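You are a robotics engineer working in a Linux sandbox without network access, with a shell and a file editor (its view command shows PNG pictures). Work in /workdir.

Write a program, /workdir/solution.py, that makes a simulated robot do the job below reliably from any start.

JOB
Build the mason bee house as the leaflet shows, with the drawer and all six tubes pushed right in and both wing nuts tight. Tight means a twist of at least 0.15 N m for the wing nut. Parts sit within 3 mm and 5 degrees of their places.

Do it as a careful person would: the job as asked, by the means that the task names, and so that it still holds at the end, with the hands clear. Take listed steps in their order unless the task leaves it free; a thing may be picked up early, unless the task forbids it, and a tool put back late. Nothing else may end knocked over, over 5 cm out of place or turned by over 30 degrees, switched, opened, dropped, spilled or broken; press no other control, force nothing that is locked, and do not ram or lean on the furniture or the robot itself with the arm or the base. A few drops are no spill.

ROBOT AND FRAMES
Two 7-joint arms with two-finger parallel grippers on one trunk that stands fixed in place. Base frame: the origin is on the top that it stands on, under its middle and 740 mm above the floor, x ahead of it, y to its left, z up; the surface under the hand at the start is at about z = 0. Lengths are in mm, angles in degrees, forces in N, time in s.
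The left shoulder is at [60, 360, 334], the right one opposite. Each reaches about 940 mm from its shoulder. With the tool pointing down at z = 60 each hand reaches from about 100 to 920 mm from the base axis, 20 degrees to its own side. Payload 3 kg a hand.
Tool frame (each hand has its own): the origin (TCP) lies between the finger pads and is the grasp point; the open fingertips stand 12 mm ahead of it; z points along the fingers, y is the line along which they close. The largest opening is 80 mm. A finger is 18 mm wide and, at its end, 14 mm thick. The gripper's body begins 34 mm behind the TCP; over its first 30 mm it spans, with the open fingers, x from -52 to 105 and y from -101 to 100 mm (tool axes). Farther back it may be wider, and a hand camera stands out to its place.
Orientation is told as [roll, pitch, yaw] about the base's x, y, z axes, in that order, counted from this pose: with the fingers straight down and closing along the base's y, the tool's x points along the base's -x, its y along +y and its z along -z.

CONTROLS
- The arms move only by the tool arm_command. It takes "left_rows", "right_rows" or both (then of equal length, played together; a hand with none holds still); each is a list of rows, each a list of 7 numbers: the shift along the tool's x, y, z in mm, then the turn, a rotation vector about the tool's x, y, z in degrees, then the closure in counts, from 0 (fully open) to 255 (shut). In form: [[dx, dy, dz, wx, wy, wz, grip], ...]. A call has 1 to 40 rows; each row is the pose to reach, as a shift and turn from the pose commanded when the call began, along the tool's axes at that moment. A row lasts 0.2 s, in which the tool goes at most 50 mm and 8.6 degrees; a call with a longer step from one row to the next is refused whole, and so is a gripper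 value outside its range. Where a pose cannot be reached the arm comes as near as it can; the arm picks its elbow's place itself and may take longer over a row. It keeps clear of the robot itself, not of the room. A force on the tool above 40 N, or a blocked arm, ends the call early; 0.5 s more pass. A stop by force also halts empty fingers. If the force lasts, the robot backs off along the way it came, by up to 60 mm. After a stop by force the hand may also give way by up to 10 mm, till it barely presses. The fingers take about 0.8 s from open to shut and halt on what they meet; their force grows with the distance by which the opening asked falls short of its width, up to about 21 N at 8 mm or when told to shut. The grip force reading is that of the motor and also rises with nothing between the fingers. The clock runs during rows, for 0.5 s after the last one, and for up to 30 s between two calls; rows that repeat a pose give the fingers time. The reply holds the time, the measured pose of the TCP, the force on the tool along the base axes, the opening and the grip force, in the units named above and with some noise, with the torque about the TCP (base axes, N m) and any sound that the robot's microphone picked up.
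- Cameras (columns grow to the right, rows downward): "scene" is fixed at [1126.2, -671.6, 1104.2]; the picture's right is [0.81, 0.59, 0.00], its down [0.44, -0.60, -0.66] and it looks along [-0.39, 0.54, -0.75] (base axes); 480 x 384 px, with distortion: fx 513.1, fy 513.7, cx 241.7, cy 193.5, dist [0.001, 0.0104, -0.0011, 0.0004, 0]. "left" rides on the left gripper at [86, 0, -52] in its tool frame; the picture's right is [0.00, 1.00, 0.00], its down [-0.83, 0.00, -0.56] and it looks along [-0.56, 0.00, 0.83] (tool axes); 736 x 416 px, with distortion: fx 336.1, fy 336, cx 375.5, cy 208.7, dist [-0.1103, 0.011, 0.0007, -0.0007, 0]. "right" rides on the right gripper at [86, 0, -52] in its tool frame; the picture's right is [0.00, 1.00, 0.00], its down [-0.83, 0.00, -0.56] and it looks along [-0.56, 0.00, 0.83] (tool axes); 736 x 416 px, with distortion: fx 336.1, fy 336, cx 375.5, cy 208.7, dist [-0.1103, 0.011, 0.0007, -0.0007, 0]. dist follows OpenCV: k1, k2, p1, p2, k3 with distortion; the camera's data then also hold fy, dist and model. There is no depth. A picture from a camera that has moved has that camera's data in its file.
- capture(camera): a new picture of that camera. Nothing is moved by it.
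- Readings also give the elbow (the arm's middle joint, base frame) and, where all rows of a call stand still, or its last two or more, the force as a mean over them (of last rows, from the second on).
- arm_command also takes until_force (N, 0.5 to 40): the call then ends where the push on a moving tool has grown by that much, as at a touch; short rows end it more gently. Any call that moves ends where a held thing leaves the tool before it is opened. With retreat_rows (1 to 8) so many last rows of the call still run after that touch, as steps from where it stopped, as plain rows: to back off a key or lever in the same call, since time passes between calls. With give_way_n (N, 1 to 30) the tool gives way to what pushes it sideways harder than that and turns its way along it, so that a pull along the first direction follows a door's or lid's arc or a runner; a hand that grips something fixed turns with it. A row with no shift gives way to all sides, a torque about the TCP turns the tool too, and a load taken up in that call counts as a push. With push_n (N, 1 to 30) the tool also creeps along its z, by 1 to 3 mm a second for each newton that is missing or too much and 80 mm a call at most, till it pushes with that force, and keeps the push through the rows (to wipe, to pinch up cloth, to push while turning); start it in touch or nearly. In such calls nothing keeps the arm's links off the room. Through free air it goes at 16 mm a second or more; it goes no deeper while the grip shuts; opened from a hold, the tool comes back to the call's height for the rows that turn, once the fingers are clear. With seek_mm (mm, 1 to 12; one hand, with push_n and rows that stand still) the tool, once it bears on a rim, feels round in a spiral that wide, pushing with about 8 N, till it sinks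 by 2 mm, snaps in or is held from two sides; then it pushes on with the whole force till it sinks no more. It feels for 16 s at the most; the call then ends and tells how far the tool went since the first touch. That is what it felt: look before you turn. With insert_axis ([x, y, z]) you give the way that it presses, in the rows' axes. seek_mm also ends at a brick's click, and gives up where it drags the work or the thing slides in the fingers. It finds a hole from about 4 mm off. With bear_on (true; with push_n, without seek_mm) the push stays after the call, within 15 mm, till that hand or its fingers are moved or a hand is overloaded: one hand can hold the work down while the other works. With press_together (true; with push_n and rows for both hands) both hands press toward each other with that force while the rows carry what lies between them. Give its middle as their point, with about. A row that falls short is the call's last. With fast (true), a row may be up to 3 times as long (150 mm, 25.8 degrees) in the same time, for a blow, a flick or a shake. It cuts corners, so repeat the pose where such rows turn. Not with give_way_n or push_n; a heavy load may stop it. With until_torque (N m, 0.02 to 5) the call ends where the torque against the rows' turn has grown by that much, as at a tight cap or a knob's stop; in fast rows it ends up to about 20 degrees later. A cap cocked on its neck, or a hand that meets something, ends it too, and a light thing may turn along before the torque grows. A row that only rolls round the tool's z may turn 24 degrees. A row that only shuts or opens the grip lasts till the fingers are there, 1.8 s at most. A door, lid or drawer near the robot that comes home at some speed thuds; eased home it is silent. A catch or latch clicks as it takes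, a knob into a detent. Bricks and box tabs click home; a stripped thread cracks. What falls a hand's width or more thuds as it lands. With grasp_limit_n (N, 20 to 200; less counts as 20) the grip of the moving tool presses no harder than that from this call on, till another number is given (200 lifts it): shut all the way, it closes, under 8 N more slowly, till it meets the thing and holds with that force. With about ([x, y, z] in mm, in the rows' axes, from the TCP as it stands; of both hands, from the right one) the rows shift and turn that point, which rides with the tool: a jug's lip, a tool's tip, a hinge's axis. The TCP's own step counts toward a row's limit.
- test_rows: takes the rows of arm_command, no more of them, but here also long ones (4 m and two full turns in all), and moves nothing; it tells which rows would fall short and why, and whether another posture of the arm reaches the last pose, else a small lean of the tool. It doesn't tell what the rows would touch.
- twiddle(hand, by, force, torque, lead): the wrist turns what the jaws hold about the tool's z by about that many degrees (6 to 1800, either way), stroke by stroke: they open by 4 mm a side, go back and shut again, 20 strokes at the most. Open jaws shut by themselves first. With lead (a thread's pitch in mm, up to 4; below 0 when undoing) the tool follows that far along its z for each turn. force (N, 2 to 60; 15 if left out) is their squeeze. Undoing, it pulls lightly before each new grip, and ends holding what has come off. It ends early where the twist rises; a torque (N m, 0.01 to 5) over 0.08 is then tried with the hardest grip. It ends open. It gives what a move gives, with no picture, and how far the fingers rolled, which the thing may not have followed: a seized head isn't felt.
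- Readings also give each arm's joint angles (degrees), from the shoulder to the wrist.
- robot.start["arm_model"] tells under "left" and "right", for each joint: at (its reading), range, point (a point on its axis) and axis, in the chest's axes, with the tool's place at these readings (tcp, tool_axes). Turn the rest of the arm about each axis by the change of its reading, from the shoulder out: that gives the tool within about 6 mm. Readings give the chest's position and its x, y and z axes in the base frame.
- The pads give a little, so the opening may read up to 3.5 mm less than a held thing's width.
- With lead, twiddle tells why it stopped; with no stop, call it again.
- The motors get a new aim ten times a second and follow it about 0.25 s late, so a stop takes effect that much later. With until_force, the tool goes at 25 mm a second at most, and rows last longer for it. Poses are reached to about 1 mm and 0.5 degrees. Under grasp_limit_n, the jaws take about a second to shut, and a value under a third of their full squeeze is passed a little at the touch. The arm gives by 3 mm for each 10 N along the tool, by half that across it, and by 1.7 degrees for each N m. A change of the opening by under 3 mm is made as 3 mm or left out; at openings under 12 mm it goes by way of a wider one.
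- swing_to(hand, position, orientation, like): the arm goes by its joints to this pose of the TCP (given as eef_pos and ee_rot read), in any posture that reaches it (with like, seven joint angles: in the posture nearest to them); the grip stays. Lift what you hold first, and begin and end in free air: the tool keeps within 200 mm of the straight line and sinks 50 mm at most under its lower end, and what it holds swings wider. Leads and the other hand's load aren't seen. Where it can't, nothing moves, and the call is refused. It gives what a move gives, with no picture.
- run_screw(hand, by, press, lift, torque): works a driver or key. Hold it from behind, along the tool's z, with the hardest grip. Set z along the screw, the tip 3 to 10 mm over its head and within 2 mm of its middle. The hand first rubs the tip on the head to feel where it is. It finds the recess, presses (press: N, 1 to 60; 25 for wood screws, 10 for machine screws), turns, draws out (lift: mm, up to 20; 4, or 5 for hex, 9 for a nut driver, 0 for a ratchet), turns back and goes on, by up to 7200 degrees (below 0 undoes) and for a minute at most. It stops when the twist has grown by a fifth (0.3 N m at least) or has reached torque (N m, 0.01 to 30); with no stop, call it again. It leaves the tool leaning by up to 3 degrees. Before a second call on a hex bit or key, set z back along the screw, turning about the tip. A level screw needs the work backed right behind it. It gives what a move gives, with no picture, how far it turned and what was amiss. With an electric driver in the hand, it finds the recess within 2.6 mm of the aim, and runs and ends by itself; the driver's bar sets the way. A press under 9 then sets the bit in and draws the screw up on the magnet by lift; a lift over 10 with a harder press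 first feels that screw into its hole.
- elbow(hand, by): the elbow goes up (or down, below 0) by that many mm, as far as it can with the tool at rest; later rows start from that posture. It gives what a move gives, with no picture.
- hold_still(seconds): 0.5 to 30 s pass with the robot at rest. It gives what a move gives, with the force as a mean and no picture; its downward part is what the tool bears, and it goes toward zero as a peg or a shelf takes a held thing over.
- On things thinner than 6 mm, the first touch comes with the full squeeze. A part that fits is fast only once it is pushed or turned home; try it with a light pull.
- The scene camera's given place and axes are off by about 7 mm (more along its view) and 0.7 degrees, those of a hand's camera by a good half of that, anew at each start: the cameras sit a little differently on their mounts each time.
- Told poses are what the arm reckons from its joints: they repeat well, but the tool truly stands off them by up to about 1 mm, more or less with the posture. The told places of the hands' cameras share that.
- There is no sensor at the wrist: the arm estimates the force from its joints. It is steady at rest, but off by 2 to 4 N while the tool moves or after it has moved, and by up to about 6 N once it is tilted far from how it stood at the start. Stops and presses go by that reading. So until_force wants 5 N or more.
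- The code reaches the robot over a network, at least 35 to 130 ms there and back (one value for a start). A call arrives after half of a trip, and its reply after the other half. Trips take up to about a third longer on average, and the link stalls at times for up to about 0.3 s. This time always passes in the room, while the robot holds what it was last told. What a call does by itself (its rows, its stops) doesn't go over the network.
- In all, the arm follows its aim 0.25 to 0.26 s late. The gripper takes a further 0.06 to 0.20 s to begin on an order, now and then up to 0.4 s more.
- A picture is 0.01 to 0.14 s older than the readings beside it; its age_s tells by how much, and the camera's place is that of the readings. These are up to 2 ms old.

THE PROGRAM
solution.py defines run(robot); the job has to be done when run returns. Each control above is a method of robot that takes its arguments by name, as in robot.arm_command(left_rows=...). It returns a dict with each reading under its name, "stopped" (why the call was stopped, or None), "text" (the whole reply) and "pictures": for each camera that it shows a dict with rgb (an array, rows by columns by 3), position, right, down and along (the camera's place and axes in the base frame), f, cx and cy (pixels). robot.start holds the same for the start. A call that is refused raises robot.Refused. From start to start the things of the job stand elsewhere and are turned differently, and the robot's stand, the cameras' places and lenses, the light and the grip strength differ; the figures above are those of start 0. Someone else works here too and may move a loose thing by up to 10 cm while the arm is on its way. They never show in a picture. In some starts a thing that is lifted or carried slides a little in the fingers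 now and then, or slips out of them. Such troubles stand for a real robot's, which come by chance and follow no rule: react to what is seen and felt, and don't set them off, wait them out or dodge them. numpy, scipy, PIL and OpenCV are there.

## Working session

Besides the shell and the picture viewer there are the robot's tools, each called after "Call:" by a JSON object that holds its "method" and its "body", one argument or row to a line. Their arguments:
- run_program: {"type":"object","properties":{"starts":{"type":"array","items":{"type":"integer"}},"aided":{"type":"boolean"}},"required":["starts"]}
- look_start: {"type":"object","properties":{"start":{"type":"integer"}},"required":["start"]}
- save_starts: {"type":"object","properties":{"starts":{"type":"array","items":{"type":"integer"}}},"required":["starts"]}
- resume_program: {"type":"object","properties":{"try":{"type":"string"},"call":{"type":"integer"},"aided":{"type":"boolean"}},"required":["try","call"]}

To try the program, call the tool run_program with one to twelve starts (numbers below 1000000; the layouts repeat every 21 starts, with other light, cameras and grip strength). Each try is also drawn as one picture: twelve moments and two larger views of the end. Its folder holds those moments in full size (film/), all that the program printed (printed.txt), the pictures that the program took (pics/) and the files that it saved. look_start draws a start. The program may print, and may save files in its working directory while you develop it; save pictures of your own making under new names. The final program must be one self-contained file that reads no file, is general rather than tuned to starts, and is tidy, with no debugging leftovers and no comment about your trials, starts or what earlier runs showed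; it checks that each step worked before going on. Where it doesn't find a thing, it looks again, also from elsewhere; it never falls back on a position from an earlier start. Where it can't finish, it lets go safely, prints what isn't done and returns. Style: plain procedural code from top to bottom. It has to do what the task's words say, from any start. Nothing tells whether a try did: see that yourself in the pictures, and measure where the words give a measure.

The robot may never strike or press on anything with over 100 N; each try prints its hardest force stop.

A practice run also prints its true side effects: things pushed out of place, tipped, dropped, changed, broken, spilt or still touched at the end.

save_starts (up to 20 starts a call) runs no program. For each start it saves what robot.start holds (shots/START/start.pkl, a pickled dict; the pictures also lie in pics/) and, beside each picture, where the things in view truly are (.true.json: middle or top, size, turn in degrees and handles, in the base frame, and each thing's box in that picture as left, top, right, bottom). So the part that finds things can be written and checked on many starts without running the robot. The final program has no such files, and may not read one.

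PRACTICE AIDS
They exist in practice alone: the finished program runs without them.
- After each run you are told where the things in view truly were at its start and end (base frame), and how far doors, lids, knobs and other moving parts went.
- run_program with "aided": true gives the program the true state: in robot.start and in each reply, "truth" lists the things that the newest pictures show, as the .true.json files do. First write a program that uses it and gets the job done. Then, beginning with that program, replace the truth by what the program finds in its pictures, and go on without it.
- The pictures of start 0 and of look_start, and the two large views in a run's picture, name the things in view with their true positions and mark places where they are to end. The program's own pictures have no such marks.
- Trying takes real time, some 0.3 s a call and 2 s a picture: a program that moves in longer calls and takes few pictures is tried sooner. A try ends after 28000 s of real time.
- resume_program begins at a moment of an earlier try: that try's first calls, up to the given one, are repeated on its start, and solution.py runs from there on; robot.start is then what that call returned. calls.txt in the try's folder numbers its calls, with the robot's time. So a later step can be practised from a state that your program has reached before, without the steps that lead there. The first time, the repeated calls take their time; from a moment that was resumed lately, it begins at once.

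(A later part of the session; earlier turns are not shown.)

```bash
cd /workdir; cat src/c_eye.py src/d_find.py
```

```text
# ---------------------------------------------------------------- pictures and edge fitting

CAMERA = shift(86, 0, -52)
CAMERA[:3, :3] = np.array([[0, 1, 0], [-0.8265, 0, -0.5629], [-0.5629, 0, 0.8265]]).T


def look(hand):
    """A picture of the hand's camera, with all that is needed to measure in it."""
    order("hold_still", seconds=0.5)
    picture = ROBOT["robot"].capture(camera=hand)["pictures"][hand]
    return make_view(hand, picture, tool_of(hand), gap_of(hand))


def make_view(hand, picture, tool, gap):
    light = cv2.GaussianBlur(np.sqrt(picture["rgb"].astype(np.float32) + 10), (0, 0), 0.8)
    tint = 2 * np.log(light[..., [0, 2]] / light[..., [1]])
    return {"hand": hand, "tool": tool, "gap": gap, "light": light, "tint": tint,
            "focus": np.array([picture["f"], picture["fy"]]), "centre": np.array([picture["cx"], picture["cy"]]),
            "dist": np.array(picture["dist"])}


def camera_of(view):
    return view["tool"] @ CAMERA @ MOUNT[view["hand"]]


def project(view, points):
    """The pixels at which points show. Those behind the camera or far aside fall outside the picture."""
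    local = apply(inverse(camera_of(view)), points)
    x, y = np.moveaxis(local[..., :2] / np.maximum(local[..., 2:], 1e-3), -1, 0)
    k1, k2, p1, p2, k3 = view["dist"]
    r = np.minimum(x * x + y * y, 3)
    scale = 1 + r * (k1 + r * (k2 + r * k3))
    bent = [x * scale + 2 * p1 * x * y + p2 * (r + 2 * x * x), y * scale + p1 * (r + 2 * y * y) + 2 * p2 * x * y]
    return np.clip(np.stack(bent, -1) * view["focus"] + view["centre"], -1e4, 1e4)


def sample(image, pixels):
    pixels = pixels.astype(np.float32)
    return cv2.remap(image, pixels[..., 0], pixels[..., 1], cv2.INTER_LINEAR, borderMode=cv2.BORDER_REPLICATE)


def in_picture(view, pixels, margin=4):
    return ((pixels > margin) & (pixels < np.array(view["light"].shape[1::-1]) - 1 - margin)).all(-1)


def hidden(points, eye, boxes, grow):
    """Which points the boxes hide from the eye."""
    way = eye - points
    way[np.abs(way) < 1e-9] = 1e-9
    a = (boxes[:, :, 0] - grow - points[:, None]) / way[:, None]
    b = (boxes[:, :, 1] + grow - points[:, None]) / way[:, None]
    enter, leave = np.minimum(a, b).max(2), np.maximum(a, b).min(2)
    return ((enter < leave) & (leave > 0) & (enter < 1)).any(1)


def own_edges(model, eye):
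    """The edge points and directions that a shape shows to an eye, in the shape's frame."""
    points, ways = [model["points"]], [model["ways"]]
    for middle, axis, radius, half, bores in model["rods"]:
        along, sight = np.eye(3)[axis], eye - middle
        out = sight - along * sight[axis]
        near = min(radius / np.linalg.norm(out), 1)
        out /= np.linalg.norm(out)
        for side in (-1, 1):
            rim = middle + radius * (near * out + side * np.sqrt(1 - near ** 2) * np.cross(along, out))
            flank = line_edges([rim - along * (half - 1), rim + along * (half - 1)], min(3, half / 3))
            ring, ring_ways = ring_edges(middle + side * half * along, axis, radius, 28)
            shown = ((ring - middle) @ out > near * radius) | (side * sight[axis] > half)
            points += [flank[0], ring[shown]]
            ways += [flank[1], ring_ways[shown]]
            for bore in bores if side * sight[axis] > half else ():
                ring, ring_ways = ring_edges(middle + side * half * along, axis, bore)
                points.append(ring)
                ways.append(ring_ways)
    for outline, outline_ways, half in model["plates"]:
        facing = (np.cross((0, 1, 0), outline_ways) * (eye - outline)).sum(1) > 0
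        for side in (-1, 1):
            shown = facing != (side * eye[1] > half)
            points.append(outline[shown] + (0, side * half, 0))
            ways.append(outline_ways[shown])
    points, ways = np.vstack(points), np.vstack(ways)
    shown = ~hidden(points, eye, model["boxes"], -0.15)
    return points[shown], ways[shown]


def shown_edges(view, name, pose):
    """The edge points and directions of a thing at a pose that neither the fingers nor other things hide.

    The shell comes with the parts that are built in.
    """
    eye = camera_of(view)[:3, 3]
    group = {name: pose, **{part: pose @ local for part, local in FITTED.items() if name == "shell"}}
    edges = []
    for owner, (part, at) in enumerate(group.items()):
        points, ways = own_edges(shape_of(part), apply(inverse(at), eye))
        edges.append(np.c_[apply(at, points), ways @ at[:3, :3].T, np.full(len(points), owner)])
    edges = np.vstack(edges)
    edges = edges[in_picture(view, project(view, edges[:, :3]))]
    covers = [(view["tool"], finger_boxes(view["gap"]), 0.8, -1)] if name != "pads" else []
    covers += [(at, shape_of(n)["solid"], -0.4, owner) for owner, (n, at) in enumerate(group.items()) if len(group) > 1]
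    covers += [(at, shape_of(n)["solid"], -0.4, -1) for n, at in PLACE.items() if n not in group and n not in BOARDS]
    covers += [(view["tool"] @ grasp, shape_of(n)["solid"], 0.5, -1) for hand, (n, grasp) in HELD.items()
               if n != name and hand == view["hand"]]
    for at, boxes, grow, owner in covers:
        back = inverse(at)
        edges = edges[(edges[:, 6] == owner) | ~hidden(apply(back, edges[:, :3]), apply(back, eye), boxes, grow)]
    return edges[:, :3], edges[:, 3:6]


def match_edges(view, name, pose, reach):
    """For each shown edge point: how far off the picture's edge lies, how strong it is, and that offset's slope."""
    points, ways = shown_edges(view, name, pose)
    pixels = project(view, points)
    along = project(view, points + ways) - pixels
    length = np.linalg.norm(along, axis=1)
    keep = length > 0.25
    if keep.sum() < 4:
        return np.zeros((0, 3)), np.zeros(0), np.zeros(0), np.zeros((0, 3))
    points, pixels, along = points[keep], pixels[keep], along[keep] / length[keep, None]
    across = np.c_[-along[:, 1], along[:, 0]]
    steps = np.arange(-reach - 1.5, reach + 1.6, 0.5)
    cuts = pixels[:, None] + steps[:, None] * across[:, None]
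    profile = sum(sample(view["light"], cuts + a * along[:, None]) for a in (-1.5, 0, 1.5))
    contrast = 2 * np.linalg.norm(profile[:, 2:] - profile[:, :-2], axis=2) / profile.mean((1, 2))[:, None]
    steps = steps[1:-1]
    peak = (contrast[:, 1:-1] >= contrast[:, 2:]) & (contrast[:, 1:-1] > contrast[:, :-2])
    merit = peak * np.sqrt(contrast[:, 1:-1]) * np.exp(-0.7 * (steps[1:-1] / reach) ** 2)
    best, row = merit.argmax(1) + 1, np.arange(len(points))
    a, b, c = contrast[row, best - 1], contrast[row, best], contrast[row, best + 1]
    offset = steps[best] + 0.5 * np.clip(0.5 * (a - c) / np.minimum(a - 2 * b + c, -1e-9), -1, 1)
    slope = np.stack([((project(view, points + 0.1 * e) - pixels) * across).sum(1) / 0.1 for e in np.eye(3)], 1)
    return points, offset, np.where(merit.max(1) > 0, b, 0), slope


def leverage(points, slope, pose):
    """How shifts and turns of a frame, along its own axes, move edge points across the picture."""
    return np.hstack([slope @ pose[:3, :3], np.radians(np.cross(points - pose[:3, 3], slope)) @ pose[:3, :3]])


def adjust(views, poses, freedom, reaches, cameras=(), pads=False):
    """Moves things, and the named hands' cameras on their mounts, till their edges meet those in the pictures.

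    freedom tells how far each of a thing's three shifts and three turns may be expected to be off.
    With pads, the borders of the fully open fingers' pads count too, which sets the cameras right at close range.
    """
    names, poses = list(poses), dict(poses)
    stiffness = 1 / np.r_[np.tile(freedom, len(names)), np.tile([4, 4, 7, 0.4, 0.4, 0.4], len(cameras))] ** 2
    total = np.zeros(len(stiffness))
    for reach in reaches:
        slopes, offsets, weights = [], [], []
        for view in views:
            for i, (name, pose) in enumerate([*poses.items()] + [("pads", view["tool"])] * pads):
                points, offset, contrast, slope = match_edges(view, name, pose, reach)
                rows = np.zeros((len(points), len(total)))
                if name in poses:
                    rows[:, 6 * i:6 * i + 6] = leverage(points, slope, pose @ shift(*shape_of(name)["middle"]))
                if view["hand"] in cameras:
                    k = 6 * (len(names) + cameras.index(view["hand"]))
                    rows[:, k:k + 6] = -leverage(points, slope, camera_of(view))
                slopes.append(rows)
                offsets.append(offset)
                weights.append(np.clip((contrast - 0.02) / 0.13, 0, 1))
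        slopes, offsets, weights = np.vstack(slopes), np.concatenate(offsets), np.concatenate(weights)
        step = np.zeros(len(total))
        for scale in np.geomspace(reach / 2, max(0.5, reach / 6), 5):
            trust = weights / (1 + ((offsets - slopes @ step) / scale) ** 2)
            step = np.linalg.solve(slopes.T @ (slopes * trust[:, None]) + np.diag(stiffness),
                                   slopes.T @ (trust * offsets) - stiffness * total)
        total += step
        moves = [shift(*s[:3]) @ turn(*s[3:]) for s in step.reshape(-1, 6)]
        for name, move in zip(names, moves):
            middle = shift(*shape_of(name)["middle"])
            poses[name] = poses[name] @ middle @ move @ inverse(middle)
        for hand, move in zip(cameras, moves[len(names):]):
            MOUNT[hand] = MOUNT[hand] @ move
    return poses


def agreement(views, name, pose):
    """The share of a thing's shown edge points that lie on an edge of the pictures; 0 if hardly any show."""
    met = [(np.abs(offset) < 1.1) * np.clip(contrast / 0.08, 0, 1) * (contrast > 0.03)
           for _, offset, contrast, _ in (match_edges(view, name, pose, 3) for view in views)]
    met = np.concatenate(met)
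    return met.mean() if len(met) > 25 else 0.0


STANDING = (10, 10, 0.3, 0.1, 0.1, 10)
LOOSE = (10, 10, 5, 5, 5, 10)
FREEDOM = {"shell": STANDING, "tube board": STANDING, "roof board": STANDING, "leaflet": (10, 10, 10, 1, 5, 5)}


def fit(views, name, pose, freedom=STANDING, reaches=(8, 5, 3, 2, 2)):
    pose = adjust(views, {name: pose}, freedom, reaches)[name]
    return pose, agreement(views, name, pose)


def view_pose(turned, target, distance):
    """The tool's pose, turned like the one given, that has the target a little above the middle of its picture."""
    pose = turned.copy()
    pose[:3, 3] = target - turned[:3, :3] @ apply(CAMERA, (0, -0.12 * distance, distance))
    return pose


# ---------------------------------------------------------------- finding things
# A thing is sought by its level edges and its colours, in plans that the pictures give of these levels.

CELL = 2.5
ORANGE, PALE, BROWN = (0.38, -0.44), (0.22, -0.3), (0.27, -0.3)      # log(red / green), log(blue / green)
GREEN, YELLOW, BLUE = (-0.39, -0.3), (0.23, -1.15), (-0.25, 0.16)


def patch(xs, ys, z):
    return np.array([(x, y, z) for x in xs for y in ys], float)


# kind -> height of its origin at rest, the turn after which it looks the same, levels of its edges, its colours
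LOOKS = {
    "shell": (0, 360, (135,), [(ORANGE, patch((-70, 70), range(-70, 80, 20), 135)),
                               (ORANGE, patch(range(-50, 51, 20), (76,), 135))]),
    "roof": (8, 180, (10, 25.5), [(GREEN, patch((-80, -40, 40, 80), (-85, -40, 40, 85), 10))]),
    "block": (7, 180, (66, 83.2), [(PALE, patch((-52, -25, 25, 52), (-42, -15, 15, 42), 66))]),
    "drawer": (7, 360, (23.8, 25.6), [(YELLOW, patch(range(-50, 51, 10), (-26.5,), 25.6)),
                                      (PALE, patch(range(-50, 51, 20), (46,), 23.8))]),
    "guard": (8, 180, (87,), [(GREEN, patch(range(-60, 61, 8), (0,), 87))]),
    "tube": (22.5, 180, (0,), [(BROWN, patch((-2, 2), range(-55, 56, 10), 0))]),
    "tube board": (0, 180, (7.5,), [(BLUE, patch((-95, -30, 30, 95), (-145, -70, 0, 70, 145), 7.5))]),
    "roof board": (0, 180, (7.5,), [(BLUE, patch((-110, -40, 40, 110), (-150, -70, 0, 70, 150), 7.5))]),
    "leaflet": (0, 360, (0, 87.4, 167.8), [(GREEN, patch((80, 100, 120), (13, 23, 33), 44))]),
}
RECLINED = turn(-28, 0, 0)


def table_tint(views):
    """The tint of the brighter, nearly white part of what the views show of the work area."""
    spots = patch(range(250, 600, 8), range(-450, 450, 8), 0)
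    tints = []
    for view in views:
        pixels = project(view, spots)
        pixels = pixels[None, in_picture(view, pixels)]
        tint, light = sample(view["tint"], pixels)[0], sample(view["light"], pixels)[0, :, 1]
        plain = np.abs(tint).max(1) < 0.27
        tints.append(tint[plain & (light > np.median(light[plain]))])
    return np.median(np.vstack(tints), 0)


def free_pixels(view, names=(), grow=2):
    """Where the picture shows neither the fingers, nor what they hold, nor the named things."""
    mask = np.full(view["light"].shape[:2], 255, np.uint8)
    covers = [(view["tool"], finger_boxes(view["gap"]))] + [(PLACE[n], shape_of(n)["solid"]) for n in names]
    if view["hand"] in HELD:
        name, grasp = HELD[view["hand"]]
        covers.append((view["tool"] @ grasp, shape_of(name)["solid"]))
    for pose, boxes in covers:
        for box in boxes:
            pixels = project(view, apply(pose, skin([box + [-grow, grow]], 40)))
            cv2.fillConvexPoly(mask, cv2.convexHull(pixels.astype(np.int32)), 0)
    return (cv2.erode(mask, np.ones((5, 5)), borderValue=0) > 0).astype(np.float32)


def plan_grid(centre, reach):
    steps = [np.arange(-int(r / CELL), int(r / CELL) + 1) * CELL + c for c, r in zip(centre, reach)]
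    return np.stack(np.meshgrid(*steps, [0.0], indexing="ij"), -1)[:, :, 0]


def plan_of(views, masks, grid, height, measure):
    """The mean over the views of what a measure gives on a level, seen from above."""
    total, count = 0, 0.3
    for view, mask in zip(views, masks):
        pixels = project(view, grid + (0, 0, height))
        shown = sample(mask, pixels)[..., None]
        total, count = total + shown * measure(view, pixels), count + shown
    return (total / count).astype(np.float32)


def edge_measure(view, pixels):
    """The edges' strength and direction, the latter as twice their angle."""
    plan = np.log(sample(view["light"], pixels))
    a, b = (cv2.Sobel(plan, cv2.CV_32F, *axis) / 2 for axis in ((0, 1), (1, 0)))
    size = np.sqrt((a * a + b * b).sum(2)) + 1e-6
    doubled = np.dstack([(b * b - a * a).sum(2), -2 * (a * b).sum(2)])
    return doubled * (np.minimum(size / 0.2, 1) / size ** 2)[..., None]


def likeness(tint, colour):
    return np.exp(-0.5 * ((tint - colour) ** 2).sum(-1) / (0.05 + 0.16 * np.linalg.norm(colour)) ** 2)


def candidates(views, name, centre, reach, count, rest=None):
    """The likeliest poses of a thing that stands within reach of a centre, best first."""
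    kind = kind_of(name)
    usual, period, levels, colours = LOOKS[kind]
    rest = usual if rest is None else rest
    stance = RECLINED if kind == "leaflet" else np.eye(4)
    points, ways = own_edges(SHAPES[kind], apply(inverse(stance), (0, 0, 1e4)))
    points, ways = apply(stance, points), ways @ stance[:3, :3].T
    level = np.abs(points[:, 2:] - levels)
    chosen = ((level.min(1) < 0.3) & (np.abs(ways[:, 2]) < 0.1)).nonzero()[0]
    chosen = chosen[np.linspace(0, len(chosen) - 1, 70).astype(int)]
    points, level = points[chosen], level[chosen].argmin(1)
    angles = np.degrees(np.arctan2(ways[chosen, 1], ways[chosen, 0]))
    rim = int(np.linalg.norm(points[:, :2], axis=1).max() / CELL) + 3
    grid = plan_grid(centre, np.add(reach, rim * CELL))
    house = ("shell", *FITTED) if name in ("shell", *FITTED) else ()
    covers = [n for n in PLACE if n != name and n not in BOARDS + TUBES + NUTS + house]
    masks = [free_pixels(view, covers, -2) for view in views]
    edges = []
    for height in levels:
        field = cv2.GaussianBlur(plan_of(views, masks, grid, rest + height, edge_measure), (0, 0), 0.8)
        edges.append([field @ np.float32([np.cos(a), np.sin(a)]) for a in np.radians(np.arange(0, 360, 20))])
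    paints = [plan_of(views, masks, grid, rest + spots[0, 2],
                      lambda v, pixels: likeness(sample(v["tint"], pixels) - WHITE[v["hand"]], colour)[..., None])[..., 0]
              for colour, spots in colours]
    rows, columns = np.array(grid.shape[:2]) - 2 * rim
    best, best_yaw = np.full((rows, columns), -9, np.float32), np.zeros((rows, columns))
    painted = np.vstack([spots for _, spots in colours])
    for yaw in range(0, period, 3):
        layers = [[edges[k][int(round((a + yaw) / 10)) % 18] for k, a in zip(level, angles)],
                  [paint for paint, (_, spots) in zip(paints, colours) for _ in spots]]
        score = 0
        for weight, plans, spots in zip((1, 0.5), layers, (points, painted)):
            votes = np.zeros((rows, columns), np.float32)
            for plan, (i, j) in zip(plans, np.round(apply(turn(0, 0, yaw), spots)[:, :2] / CELL).astype(int) + rim):
                votes += plan[i:i + rows, j:j + columns]
            score = score + weight * votes / len(spots)
        best_yaw[score > best] = yaw
        best = np.maximum(best, score)
    found = []
    for _ in range(count):
        i, j = np.unravel_index(best.argmax(), best.shape)
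        found.append((flat(*grid[i + rim, j + rim, :2], rest, best_yaw[i, j]) @ stance, best[i, j]))
        best[max(i - 5, 0):i + 6, max(j - 5, 0):j + 6] = -9
    return found


def clutter(view, mask):
    """Where the picture has sharp edges of all directions close together, apart from those of the boards."""
    mask = mask.copy()
    for name in BOARDS:
        rims = apply(PLACE[name], box_edges(shape_of(name)["boxes"], 2)[0])
        for x, y in project(view, rims).astype(int):
            cv2.circle(mask, (x, y), 2, 0, -1)
    a, b = (cv2.Sobel(np.log(view["light"]), cv2.CV_32F, *axis) / 2 for axis in ((1, 0), (0, 1)))
    size = np.sqrt((a * a + b * b).sum(2)) + 1e-6
    weight = mask * np.clip((size - 0.06) / 0.2, 0, 1) / size ** 2
    width = view["focus"][0] * 7 / camera_of(view)[2, 3]
    xx, xy, yy = (cv2.GaussianBlur(part.sum(2) * weight, (0, 0), width) for part in (a * a, a * b, b * b))
    return (xx + yy - np.hypot(xx - yy, 2 * xy)) * width / 6


def nut_spots(views, centre, reach, count):
    """Places where something small lies on the table or a board, the most striking first."""
    grid = plan_grid(centre, reach)
    masks = [free_pixels(view, [n for n in PLACE if n not in BOARDS], 3) for view in views]
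    for view, mask in zip(views, masks):
        view["clutter"] = clutter(view, mask)
    score = plan_of(views, masks, grid, 10, lambda v, pixels: np.sqrt(sample(v["clutter"], pixels).clip(0))[..., None])
    score = cv2.GaussianBlur(score, (0, 0), 1)
    near = [(np.abs(apply(inverse(PLACE[name]), grid)[..., :2]) < shape_of(name)["high"][:2] + 130).all(2)
            for name in BOARDS]
    score[~(near[0] | near[1])] = 0
    for hand in HANDS:
        score[np.linalg.norm(grid[..., :2] - ROBOT[hand]["points"][0, :2], axis=2) < 150] = 0
    spots = []
    for _ in range(count):
        i, j = np.unravel_index(score.argmax(), score.shape)
        spots.append(grid[i, j] + (0, 0, ground_at(grid[i, j])))
        score[np.linalg.norm(grid - grid[i, j], axis=2) < 24] = 0
    return spots


def hole_darkness(views, pose):
    """How much darker the block's holes are than the wood between them, if it has this pose."""
    darkness = []
    for view in views:
        sight = apply(inverse(pose), camera_of(view)[:3, 3]) - (0, -50, 33)
        spots = [project(view, apply(pose, np.add(HOLES, (aside, 0, 0)))) for aside in (0, 15)]
        shown = sample(free_pixels(view, [n for n in PLACE if n != "block" and n not in BOARDS], -3), spots[0][None])[0] > 0.5
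        if -sight[1] > 0.12 * np.linalg.norm(sight) and shown.sum() > 2:
            hole, wood = (sample(view["light"], pixels[None, shown]).mean() for pixels in spots)
            darkness.append(np.log(wood / hole))
    return np.median(darkness) if darkness else None


def ground_at(spot):
    """The height of the table or the board at a spot."""
    on = [(np.abs(apply(inverse(PLACE[name]), spot)[..., :2]) < shape_of(name)["high"][:2]).all(-1) for name in BOARDS]
    return 8.0 * (on[0] | on[1])


def resting(views, name, pose):
    """Fits a thing's pose. If it lies level at a height where things rest, it is taken to be exactly there."""
    if name in TUBES:
        racked = "rack" not in PLACE or (np.abs(apply(inverse(PLACE["rack"]), pose[:3, 3])[:2] + (0, 88)) < (92, 30)).all()
        return fit(views, name, flat(*pose[:2, 3], 22.5 if racked else ground_at(pose[:3, 3]) + 6.5, yaw_of(pose)))
    pose, score = fit(views, name, pose, FREEDOM.get(name, LOOSE))
    for height in (0, 8):
        if lean_of(pose) < 1.5 and abs(pose[2, 3] - height) < 3.5:
            return fit(views, name, flat(*pose[:2, 3], height, yaw_of(pose)), reaches=(3, 2))
    return pose, score


def find(views, name, centre, reach):
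    """Looks for a thing in the views and notes its pose. Tells whether it was found."""
    fits = []
    for pose, _ in candidates(views, name, centre, reach, 12 if name in TUBES else 3) if views else ():
        pose, score = resting(views, name, pose)
        twins = [apply(inverse(PLACE[n]), pose[:3, 3]) for n in TUBES if name in TUBES and n != name and n in PLACE]
        if all((np.abs(twin) > (10, 100, 20)).any() for twin in twins):
            fits.append((score, pose))
    score, pose = max(fits, key=lambda entry: entry[0], default=(0, None))
    if score < 0.55:
        return False
    if name == "block":
        front, back = hole_darkness(views, pose), hole_darkness(views, pose @ turn(0, 0, 180))
        if front is None and back is None:
            return False
        if (0.1 if front is None else front) < (0.1 if back is None else back):
            pose = resting(views, name, pose @ turn(0, 0, 180))[0]
    put(name, pose)
    return True


LYING = shift(0, 0, 6.9) @ turn(90, 0, 0) @ shift(0, 0, -8.5)
# how a nut can rest: upright, lying or on its wings; the turn after which it looks the same; its freedom
STANCES = [(np.eye(4), 180, (2, 2, 1, 0.3, 0.3, 8)), (LYING, 360, (2, 1.5, 2, 1.5, 8, 10)),
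           (shift(0, 0, 17) @ turn(180, 0, 0), 180, (2, 2, 1, 0.3, 0.3, 8))]


def faint_edges(view):
    """The direction of the picture's edges, as twice their angle, with even faint ones at full strength."""
    a, b = (cv2.Sobel(np.log(view["light"]), cv2.CV_32F, *axis) / 2 for axis in ((1, 0), (0, 1)))
    size = np.sqrt((a * a + b * b).sum(2)) + 1e-6
    doubled = np.dstack([(b * b - a * a).sum(2), -2 * (a * b).sum(2)])
    return cv2.GaussianBlur(doubled * (np.minimum(size / 0.1, 1) / size ** 2)[..., None], (0, 0), 0.7)


def nut_scores(views, name, pose, offsets):
    """How well a nut's outline meets the pictures' edges, for each of some shifts of a pose."""
    total = np.zeros(len(offsets))
    for view in views:
        points, ways = shown_edges(view, name, pose)
        if len(points):
            pixels = project(view, points)
            angles = 2 * np.arctan2(*(project(view, points + ways) - pixels).T[::-1])
            moved = project(view, points.mean(0) + offsets) - project(view, points.mean(0))
            met = sample(view["faint"], pixels + moved[:, None]) * np.c_[np.cos(angles), np.sin(angles)]
            total += met.sum((1, 2)) / max(len(points), 115)
    return total / len(views)


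def nut_at(views, name, spot, reach, rises=(0,)):
    """Looks whether a nut stands or lies near a spot, or some heights above it, and if so notes its pose."""
    for view in views:
        view["faint"] = faint_edges(view)
    steps = np.linspace(-reach, reach, min(2 * reach + 1, 101))
    offsets = np.vstack([patch(steps, steps, z) for z in rises])
    for twin in set(NUTS) & set(PLACE) - {name}:
        offsets = offsets[np.linalg.norm(spot + offsets - middle_of(twin), axis=1) > 16]
    if spot[2] < 20:
        grounds = [ground_at(spot + offsets + (x, y, 0)) for x in (-12, 12) for y in (-12, 12)]
        offsets = np.vstack([offsets[(np.min(grounds, 0) <= z) & (np.max(grounds, 0) >= z)] + (0, 0, z - spot[2])
                             for z in (0, 4, 8)])
    fits = []
    for stance, period, freedom in STANCES:
        starts = []
        for yaw in range(0, period, 10):
            scores = nut_scores(views, name, flat(*spot, yaw) @ stance, offsets)
            starts.append((scores.max(), flat(*spot + offsets[scores.argmax()], yaw) @ stance))
        for _, start in sorted(starts, key=lambda entry: -entry[0])[:4]:
            pose = adjust(views, {name: start}, freedom, (3, 2, 2))[name]
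            fits.append((nut_scores(views, name, pose, np.zeros((1, 3)))[0] * agreement(views, name, pose), pose))
    score, pose = max(fits, key=lambda entry: entry[0])
    if score > 0.17:
        put(name, pose)
    return score > 0.17
```

```bash
cd /workdir; cat src/e_plan.py
```

```text
# ---------------------------------------------------------------- planning

BLOCK_HOME = shift(0, 19.5, 47.7)
HOMES = {"drawer": shift(0, -52.5, 11.7), "block": BLOCK_HOME, "guard": shift(0, -71.7, 47.7), "roof": shift(0, -6, 136)}
TUBE_HOMES = [shift(x, -15, z - 0.7) for x, _, z in HOLES]      # in the block's frame, the lower row first


def grasps(width, opening, points, turns):
    """Grasps: the tool's pose in the thing's frame, the width between the pads and the opening to come with."""
    return [(shift(*point) @ aimed(*angles), width, opening) for angles in turns for point in points]


ACROSS, ALONG = ((0, 0), (180, 0)), ((90, 0), (-90, 0))
GRASPS = {
    "shell": grasps(12, 34, [(x, 76.5, 118) for x in (0, 15, -15)], ACROSS),
    "drawer": grasps(25.5, 35, [(0, -35.7, 25)], ACROSS),
    "block": grasps(17.8, 38, [(0, 0, 80)], ALONG) + grasps(17.8, 38, [(0, 15, 80), (0, -15, 80)], ALONG),
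    "guard": grasps(6, 26, [(0, 0, 84), (20, 0, 84), (-20, 0, 84)], ACROSS),
    "roof": grasps(20, 40, [(0, 0, 24), (0, 20, 24), (0, -20, 24)], ALONG),
    "tube": grasps(13, 19, [(0, -59.5, 3)], [(90, 33), (90, 26), (90, 40)]),
}
DRAWER_SIDES = grasps(5.1, 15, [(-57.2, 10, 25), (57.2, 10, 25)], ALONG)

# kind -> where it begins to enter the house and where it is let go, as shifts from its home
WAYS = {"drawer": ((0, -78.5, 1.8), (0, -29, 0.6)), "block": ((0, 0, 87.5), (0, 0, 0)),
        "guard": ((0, 0, 87.5), (0, 0, 0)), "roof": ((0, 0, 20), (0, 0, -1)), "tube": ((0, -95, 0.9), (0, -37, 0.7))}
# kind -> the point that is pushed on, and the leans of the tool that can do it
PUSHES = {"drawer": ((0, -48.5, 13), (35, 25, 45)), "tube": ((0, -60, 0), (58, 65))}
FINGER_EDGE = shift(9, 0, 12)
# kind -> how far from home a part's farthest corner may seem to be
SLACK = {"drawer": 1.5, "tube": 1.3, "block": 2.5, "guard": 2.8, "roof": 5.5}


def put(name, pose):
    """Notes where a thing is. The shell and the parts that are built in go together."""
    if name in FITTED:
        name, pose = "shell", pose @ inverse(FITTED[name])
    PLACE[name] = pose
    if name == "shell":
        PLACE.update({part: pose @ local for part, local in FITTED.items()})


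def without(name, test, *arguments, **options):
    """What a test gives if a thing is out of the way."""
    stood = PLACE.pop(name)
    result = test(*arguments, **options)
    PLACE[name] = stood
    return result


def hands_for(name):
    """The hands, the one whose shoulder is nearer to the thing first."""
    return sorted(HANDS, key=lambda hand: np.linalg.norm(ROBOT[hand]["points"][0] - middle_of(name)))


def floor_of(name):
    """The height of what a nut rests on."""
    lowest = apply(PLACE[name], (0, 0, 8.5))[2] - 7.5
    return min((0, 8, apply(PLACE["roof"], (0, 0, 10))[2]), key=lambda level: abs(level - lowest))


def pinch(name, point, heading, lean, above=0):
    """The tool's pose in a nut's frame that has a point between the pads and the fingertips just clear of the floor."""
    pose = aimed(heading, lean)
    height = floor_of(name) + above + 1.4 + np.abs(pose[2, :3]) @ FINGER_EDGE[:3, 3]
    pose[:3, 3] = point + pose[:3, 2] * (height - point[2]) / pose[2, 2]
    return inverse(PLACE[name]) @ pose


def hub_grasps(name):
    hub = apply(PLACE[name], (0, 0, 4.6))
    return [(pinch(name, hub, yaw_of(PLACE[name]) + side, 0, 0.8), 12.6, 30) for side in (0, 180)]


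def wing_grasps(name):
    """Grasps of a nut by the tips of its wings. That of a lying nut has the camera above when the nut is stood up."""
    pose = PLACE[name]
    turns = [(yaw_of(pose) + side, 0) for side in (90, -90)]
    if lean_of(pose) > 45:
        turns = [(np.degrees(np.arctan2(pose[1, 2], pose[0, 2])), lean) for lean in (-10, 0)]
    return [(pinch(name, apply(pose, (0, 0, 13)), *angles), 33, 42) for angles in turns]


def moving_grasps(name):
    """Grasps that do for moving a thing aside. A nut is taken any way round, or above a board's edge by its ends."""
    if name not in NUTS:
        return GRASPS[name] + (DRAWER_SIDES if name == "drawer" else [])
    middle, yaw = apply(PLACE[name], (0, 0, 7.5)), yaw_of(PLACE[name])
    turns = sorted(range(0, 360, 15), key=lambda angle: abs(wrap(2 * angle)))
    return [(pinch(name, apply(flat(*middle, yaw + angle), (aside, 0, 0)), yaw + angle, lean, above), 12, 42)
            for above, lean, aside in ((0, 0, 0), (0, -22, 0), (8, 0, 0), (0, 0, 5), (0, 0, -5), (8, -22, 0))
            for angle in turns[:6 if above else None]]


def takings(name, options, hands=None):
    """The hands and grasps by which a thing can be taken, each with the pose that the thing is then said to have."""
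    for hand in hands or hands_for(name):
        poses = [PLACE[name]]
        if name in TUBES:
            way = poses[0][:3, 1] * np.sign(poses[0][:3, 1] @ (ROBOT[hand]["points"][0] - poses[0][:3, 3]))
            level = flat(*poses[0][:3, 3], np.degrees(np.arctan2(-way[0], way[1]))) @ turn(np.degrees(way[2]), 0, 0)
            poses = [level, level @ turn(0, 0, 180)]
        for pose in poses:
            for grasp in options:
                if passable(hand, [raised(pose @ grasp[0], 55), pose @ grasp[0]], grasp[2], (name,)):
                    yield hand, grasp, pose


def way_in(name):
    """The direction in which a part goes in, in its own frame."""
    return np.array([0, 1, 0] if kind_of(name) in PUSHES else [0, 0, -1])


def on_way(name, home, depth):
    """The part's pose when it has entered the house by so much."""
    return PLACE["shell"] @ home @ shift(*WAYS[kind_of(name)][0] + depth * way_in(name))


def way_of(name, home):
    """The part's poses clear of the house and where it is let go."""
    return on_way(name, home, -40 if name in TUBES else -16), PLACE["shell"] @ home @ shift(*WAYS[kind_of(name)][1])


def plan_part(name, home, spare=5):
    """A taking with which the part can also be built in, or None."""
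    way = way_of(name, home)
    if load_room(name, way[0], ("shell", *FITTED, *BOARDS)) < 5 + spare / 2:
        return None
    for hand, grasp, pose in takings(name, GRASPS[kind_of(name)]):
        if without(name, passable, hand, [at @ grasp[0] for at in way], grasp[2], ("shell",), spare):
            return hand, grasp, pose
    return None


def plan_push(name, home, hands=HANDS, spare=5):
    """A hand, and its pose when its shut fingers have pushed the part home, or None."""
    point, leans = PUSHES[kind_of(name)]
    end = PLACE["shell"] @ home @ shift(*point) @ shift(-0.12 * home[0, 3], 0, 0)
    back = shift(*end[:3, 1] * (WAYS[kind_of(name)][1][1] - 15))
    for hand in hands:
        for lean in leans:
            pose = end @ aimed(90, lean) @ inverse(FINGER_EDGE)
            if without(name, passable, hand, [back @ pose, pose], 0, spare=spare):
                return hand, pose
    return None


def plan_backing(hand, home, postures, spare=4):
    """The pose in which a hand's shut fingers stand behind the shell, in line with the push on a part, or None."""
    for height in home[2, 3] + np.array([10, 30]):
        for lean in (55, 42, 68):
            for aside in (0, 25, -25, 50, -50):
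                edge = shift(home[0, 3], 83.5 + 13.5 * abs(np.sin(np.radians(aside))), np.clip(height, 45, 122))
                pose = PLACE["shell"] @ edge @ aimed(aside - 90, lean) @ inverse(FINGER_EDGE)
                if all(passable(hand, [pose @ shift(0, 0, -25), pose], 0, ("shell", *FITTED), spare, other_joints=joints)
                       for joints in postures):
                    return pose
    return None


def drawer_goes_in(spare):
    return goes_in("drawer", HOMES["drawer"], spare)


def once_in(homes, test, *arguments):
    """What a test gives once some more parts are built in."""
    places, fitted = dict(PLACE), dict(FITTED)
    FITTED.update({**homes, **fitted})
    put("shell", PLACE["shell"])
    result = test(*arguments)
    for table, before in ((PLACE, places), (FITTED, fitted)):
        table.clear()
        table.update(before)
    return result


def goes_in(name, home, spare):
    """Whether a part is built in or can be. A tube may be tight, so the other hand has to get behind the house."""
    if name in FITTED:
        return True
    plan = plan_part(name, home, spare)
    if plan is None or kind_of(name) not in PUSHES:
        return plan is not None
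    push = plan_push(name, home, (plan[0], other(plan[0])), spare)
    return bool(push) and (name == "drawer" or plan_backing(other(push[0]), home, [solve(*push)], spare / 2) is not None)


def nuts_in_reach(spare):
    """Whether each nut can be taken, in a few ways if there is to be much to spare."""
    return all(len(list(zip(range(spare // 3), takings(name, moving_grasps(name))))) == spare // 3
               for name in NUTS if name in PLACE)


def studs_in_reach(spare):
    return all(any(plan_turning(stud, hand, spare) for hand in HANDS) for stud in STUDS)


def rest_goes_in(spare):
    """Whether all the parts after the drawer can be built in, with the shell standing as it does."""
    end = PLACE["shell"] @ BLOCK_HOME @ shift(0, -75, 18) @ aimed(90, 58)
    if TUBES[5] not in FITTED and solve(hands_for(TUBES[5])[0], end, spare=spare) is None:
        return False
    done = {"drawer": HOMES["drawer"]}
    for name, home in [("block", BLOCK_HOME), (TUBES[0], BLOCK_HOME @ TUBE_HOMES[0]),
                       (TUBES[5], BLOCK_HOME @ TUBE_HOMES[2]), ("guard", HOMES["guard"]), ("roof", HOMES["roof"])]:
        if not once_in(done, goes_in, name, home, spare) or name == "roof" and not once_in(done, nuts_in_reach, spare):
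            return False
        done[name] = home
    return once_in(done, studs_in_reach, spare // 2)


def free_places(name):
    """Poses on and between the boards where a thing has room, the roomier and nearer ones first.

    Once the drawer is in, the shell had best face the tubes.
    """
    stance = np.eye(4)
    if name in NUTS:
        stance = shift(*-PLACE[name][:2, 3], -floor_of(name)) @ PLACE[name]
    frame = PLACE["tube board"]
    corners = np.vstack([apply(inverse(frame) @ PLACE[board], shape_of(board)["points"]) for board in BOARDS])
    body = apply(stance, shape_of(name)["skin"])
    low, high = body.min(0), body.max(0)
    foot = patch(*[np.linspace(a, b, int((b - a) / 12) + 2) for a, b in zip(low[:2], high[:2])], 7)
    edge = max(20, 0.9 * (high - low)[:2].min() / 2)
    skip = (name, *FITTED) if name == "shell" else (name,)
    found = []
    for spot in apply(frame, patch(*[np.arange(a + edge, b - edge, 17) for a, b in
                                     zip(corners.min(0)[:2], corners.max(0)[:2])], 0)):
        ground = ground_at(spot)
        if distances(np.array([[*spot[:2], ground + 7]]), skip + BOARDS * bool(ground))[0] < edge:
            continue
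        for yaw in range(0, 360, 15 if name == "shell" else 30):
            pose = flat(*spot[:2], ground, yaw_of(frame) + yaw)
            room = distances(apply(pose, foot), skip + BOARDS * bool(ground)).min()
            if room > 9 and (ground_at(apply(pose, foot * 1.05)) == ground).all():
                moved, turned = apart(PLACE[name], pose @ stance)
                if name == "shell" and FITTED:
                    x, y, _ = apply(inverse(pose), frame[:3, 3])
                    turned = 4 * abs(np.degrees(np.arctan2(x, -y)))
                found.append((moved + 0.3 * turned - 4 * min(room, 30), pose @ stance))
    return [pose for _, pose in sorted(found, key=lambda entry: entry[0])]


def plan_move(name, goal):
    """A taking and a height at which a thing can be moved to a pose, or None."""
    way = [between(PLACE[name], goal, share) for share in np.linspace(0, 1, 11)]
    for lift in (7, 16, 30, 45, 105):
        if min(load_room(name, raised(pose, lift), FITTED if name == "shell" else ()) for pose in way) > 5:
            for hand, grasp, _ in takings(name, moving_grasps(name)):
                tools = [raised(pose, lift) @ grasp[0] for pose in way] + [goal @ grasp[0]]
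                if without(name, passable, hand, tools, grasp[2]):
                    return hand, grasp, lift
            return None
    return None


def plan_place(name, need):
    """A pose of a thing at which a need is met, with the move that takes it there, or None."""
    start = PLACE[name]
    places = free_places(name)
    for spare, goals in ((14, places[:80]), (8, places)):
        for goal in goals:
            put(name, goal)
            fine = need(spare)
            put(name, start)
            move = fine and plan_move(name, goal)
            if move:
                return goal, *move
    return None


STUDS = shift(-68, 0, 10), shift(68, 0, 10)                             # in the roof's frame
LEDGES = [shift(x, y, 10) for x in (-62, 62) for y in (-67, 67)]        # where a nut can be stood on the roof


def plan_standing(name, spare=5):
    """A taking with which a nut can be stood on the roof, and its pose there, or None."""
    options = wing_grasps(name) + (hub_grasps(name) if lean_of(PLACE[name]) < 45 else [])
    for hand, grasp, _ in takings(name, options):
        goals = [PLACE["roof"] @ ledge @ turn(0, 0, yaw) for ledge in LEDGES for yaw in range(0, 360, 15)]
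        goals = [goal for goal in goals if without(name, hand_room, goal @ grasp[0], grasp[2]) > 3.5]
        for need in (20, spare):
            for goal in goals:
                if without(name, passable, hand, [raised(goal, 45) @ grasp[0], goal @ grasp[0]], grasp[2], spare=need):
                    return hand, grasp, goal
    return None


def plan_steadying(hand, spots, postures, spare):
    """The pose in which a hand's shut fingers rest on one of some spots of the house, clear of the other arm, or None."""
    for lean in (55, 42, 68):
        for x, y, z in spots:
            inward = np.degrees(np.arctan2(-y, -x))
            for aside in (0, 30, -30, 60, -60):
                pose = PLACE["shell"] @ shift(x, y, z) @ aimed(inward + aside, lean) @ shift(9, 0, -12)
                if all(passable(hand, [raised(pose, 25), pose], 0, ("roof", "shell"), spare, other_joints=joints)
                       for joints in postures):
                    return pose
    return None


def plan_turning(stud, hand, spare=5):
    """The pose from which a hand can turn a nut by half a turn, and that of the other hand meanwhile, or None."""
    for heading in range(0, 360, 20):
        start = PLACE["roof"] @ stud @ shift(0, 0, 17) @ aimed(heading, 0)
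        sweep = [start @ turn(0, 0, angle) for angle in range(0, 181, 45)]
        if passable(hand, [raised(start, 45)] + sweep, 42, NUTS, spare + 5):
            postures = follow(hand, start, sweep[2], solve(hand, start))
            postures = postures and postures + (follow(hand, sweep[2], sweep[4], postures[-1]) or [])
            corners = apply(FITTED["roof"], [(-stud[0, 3], y, 10) for y in (-72, 72)])
            steady = postures and plan_steadying(other(hand), corners, postures[::4], spare)
            if steady is not None:
                return start, steady
    return None
```

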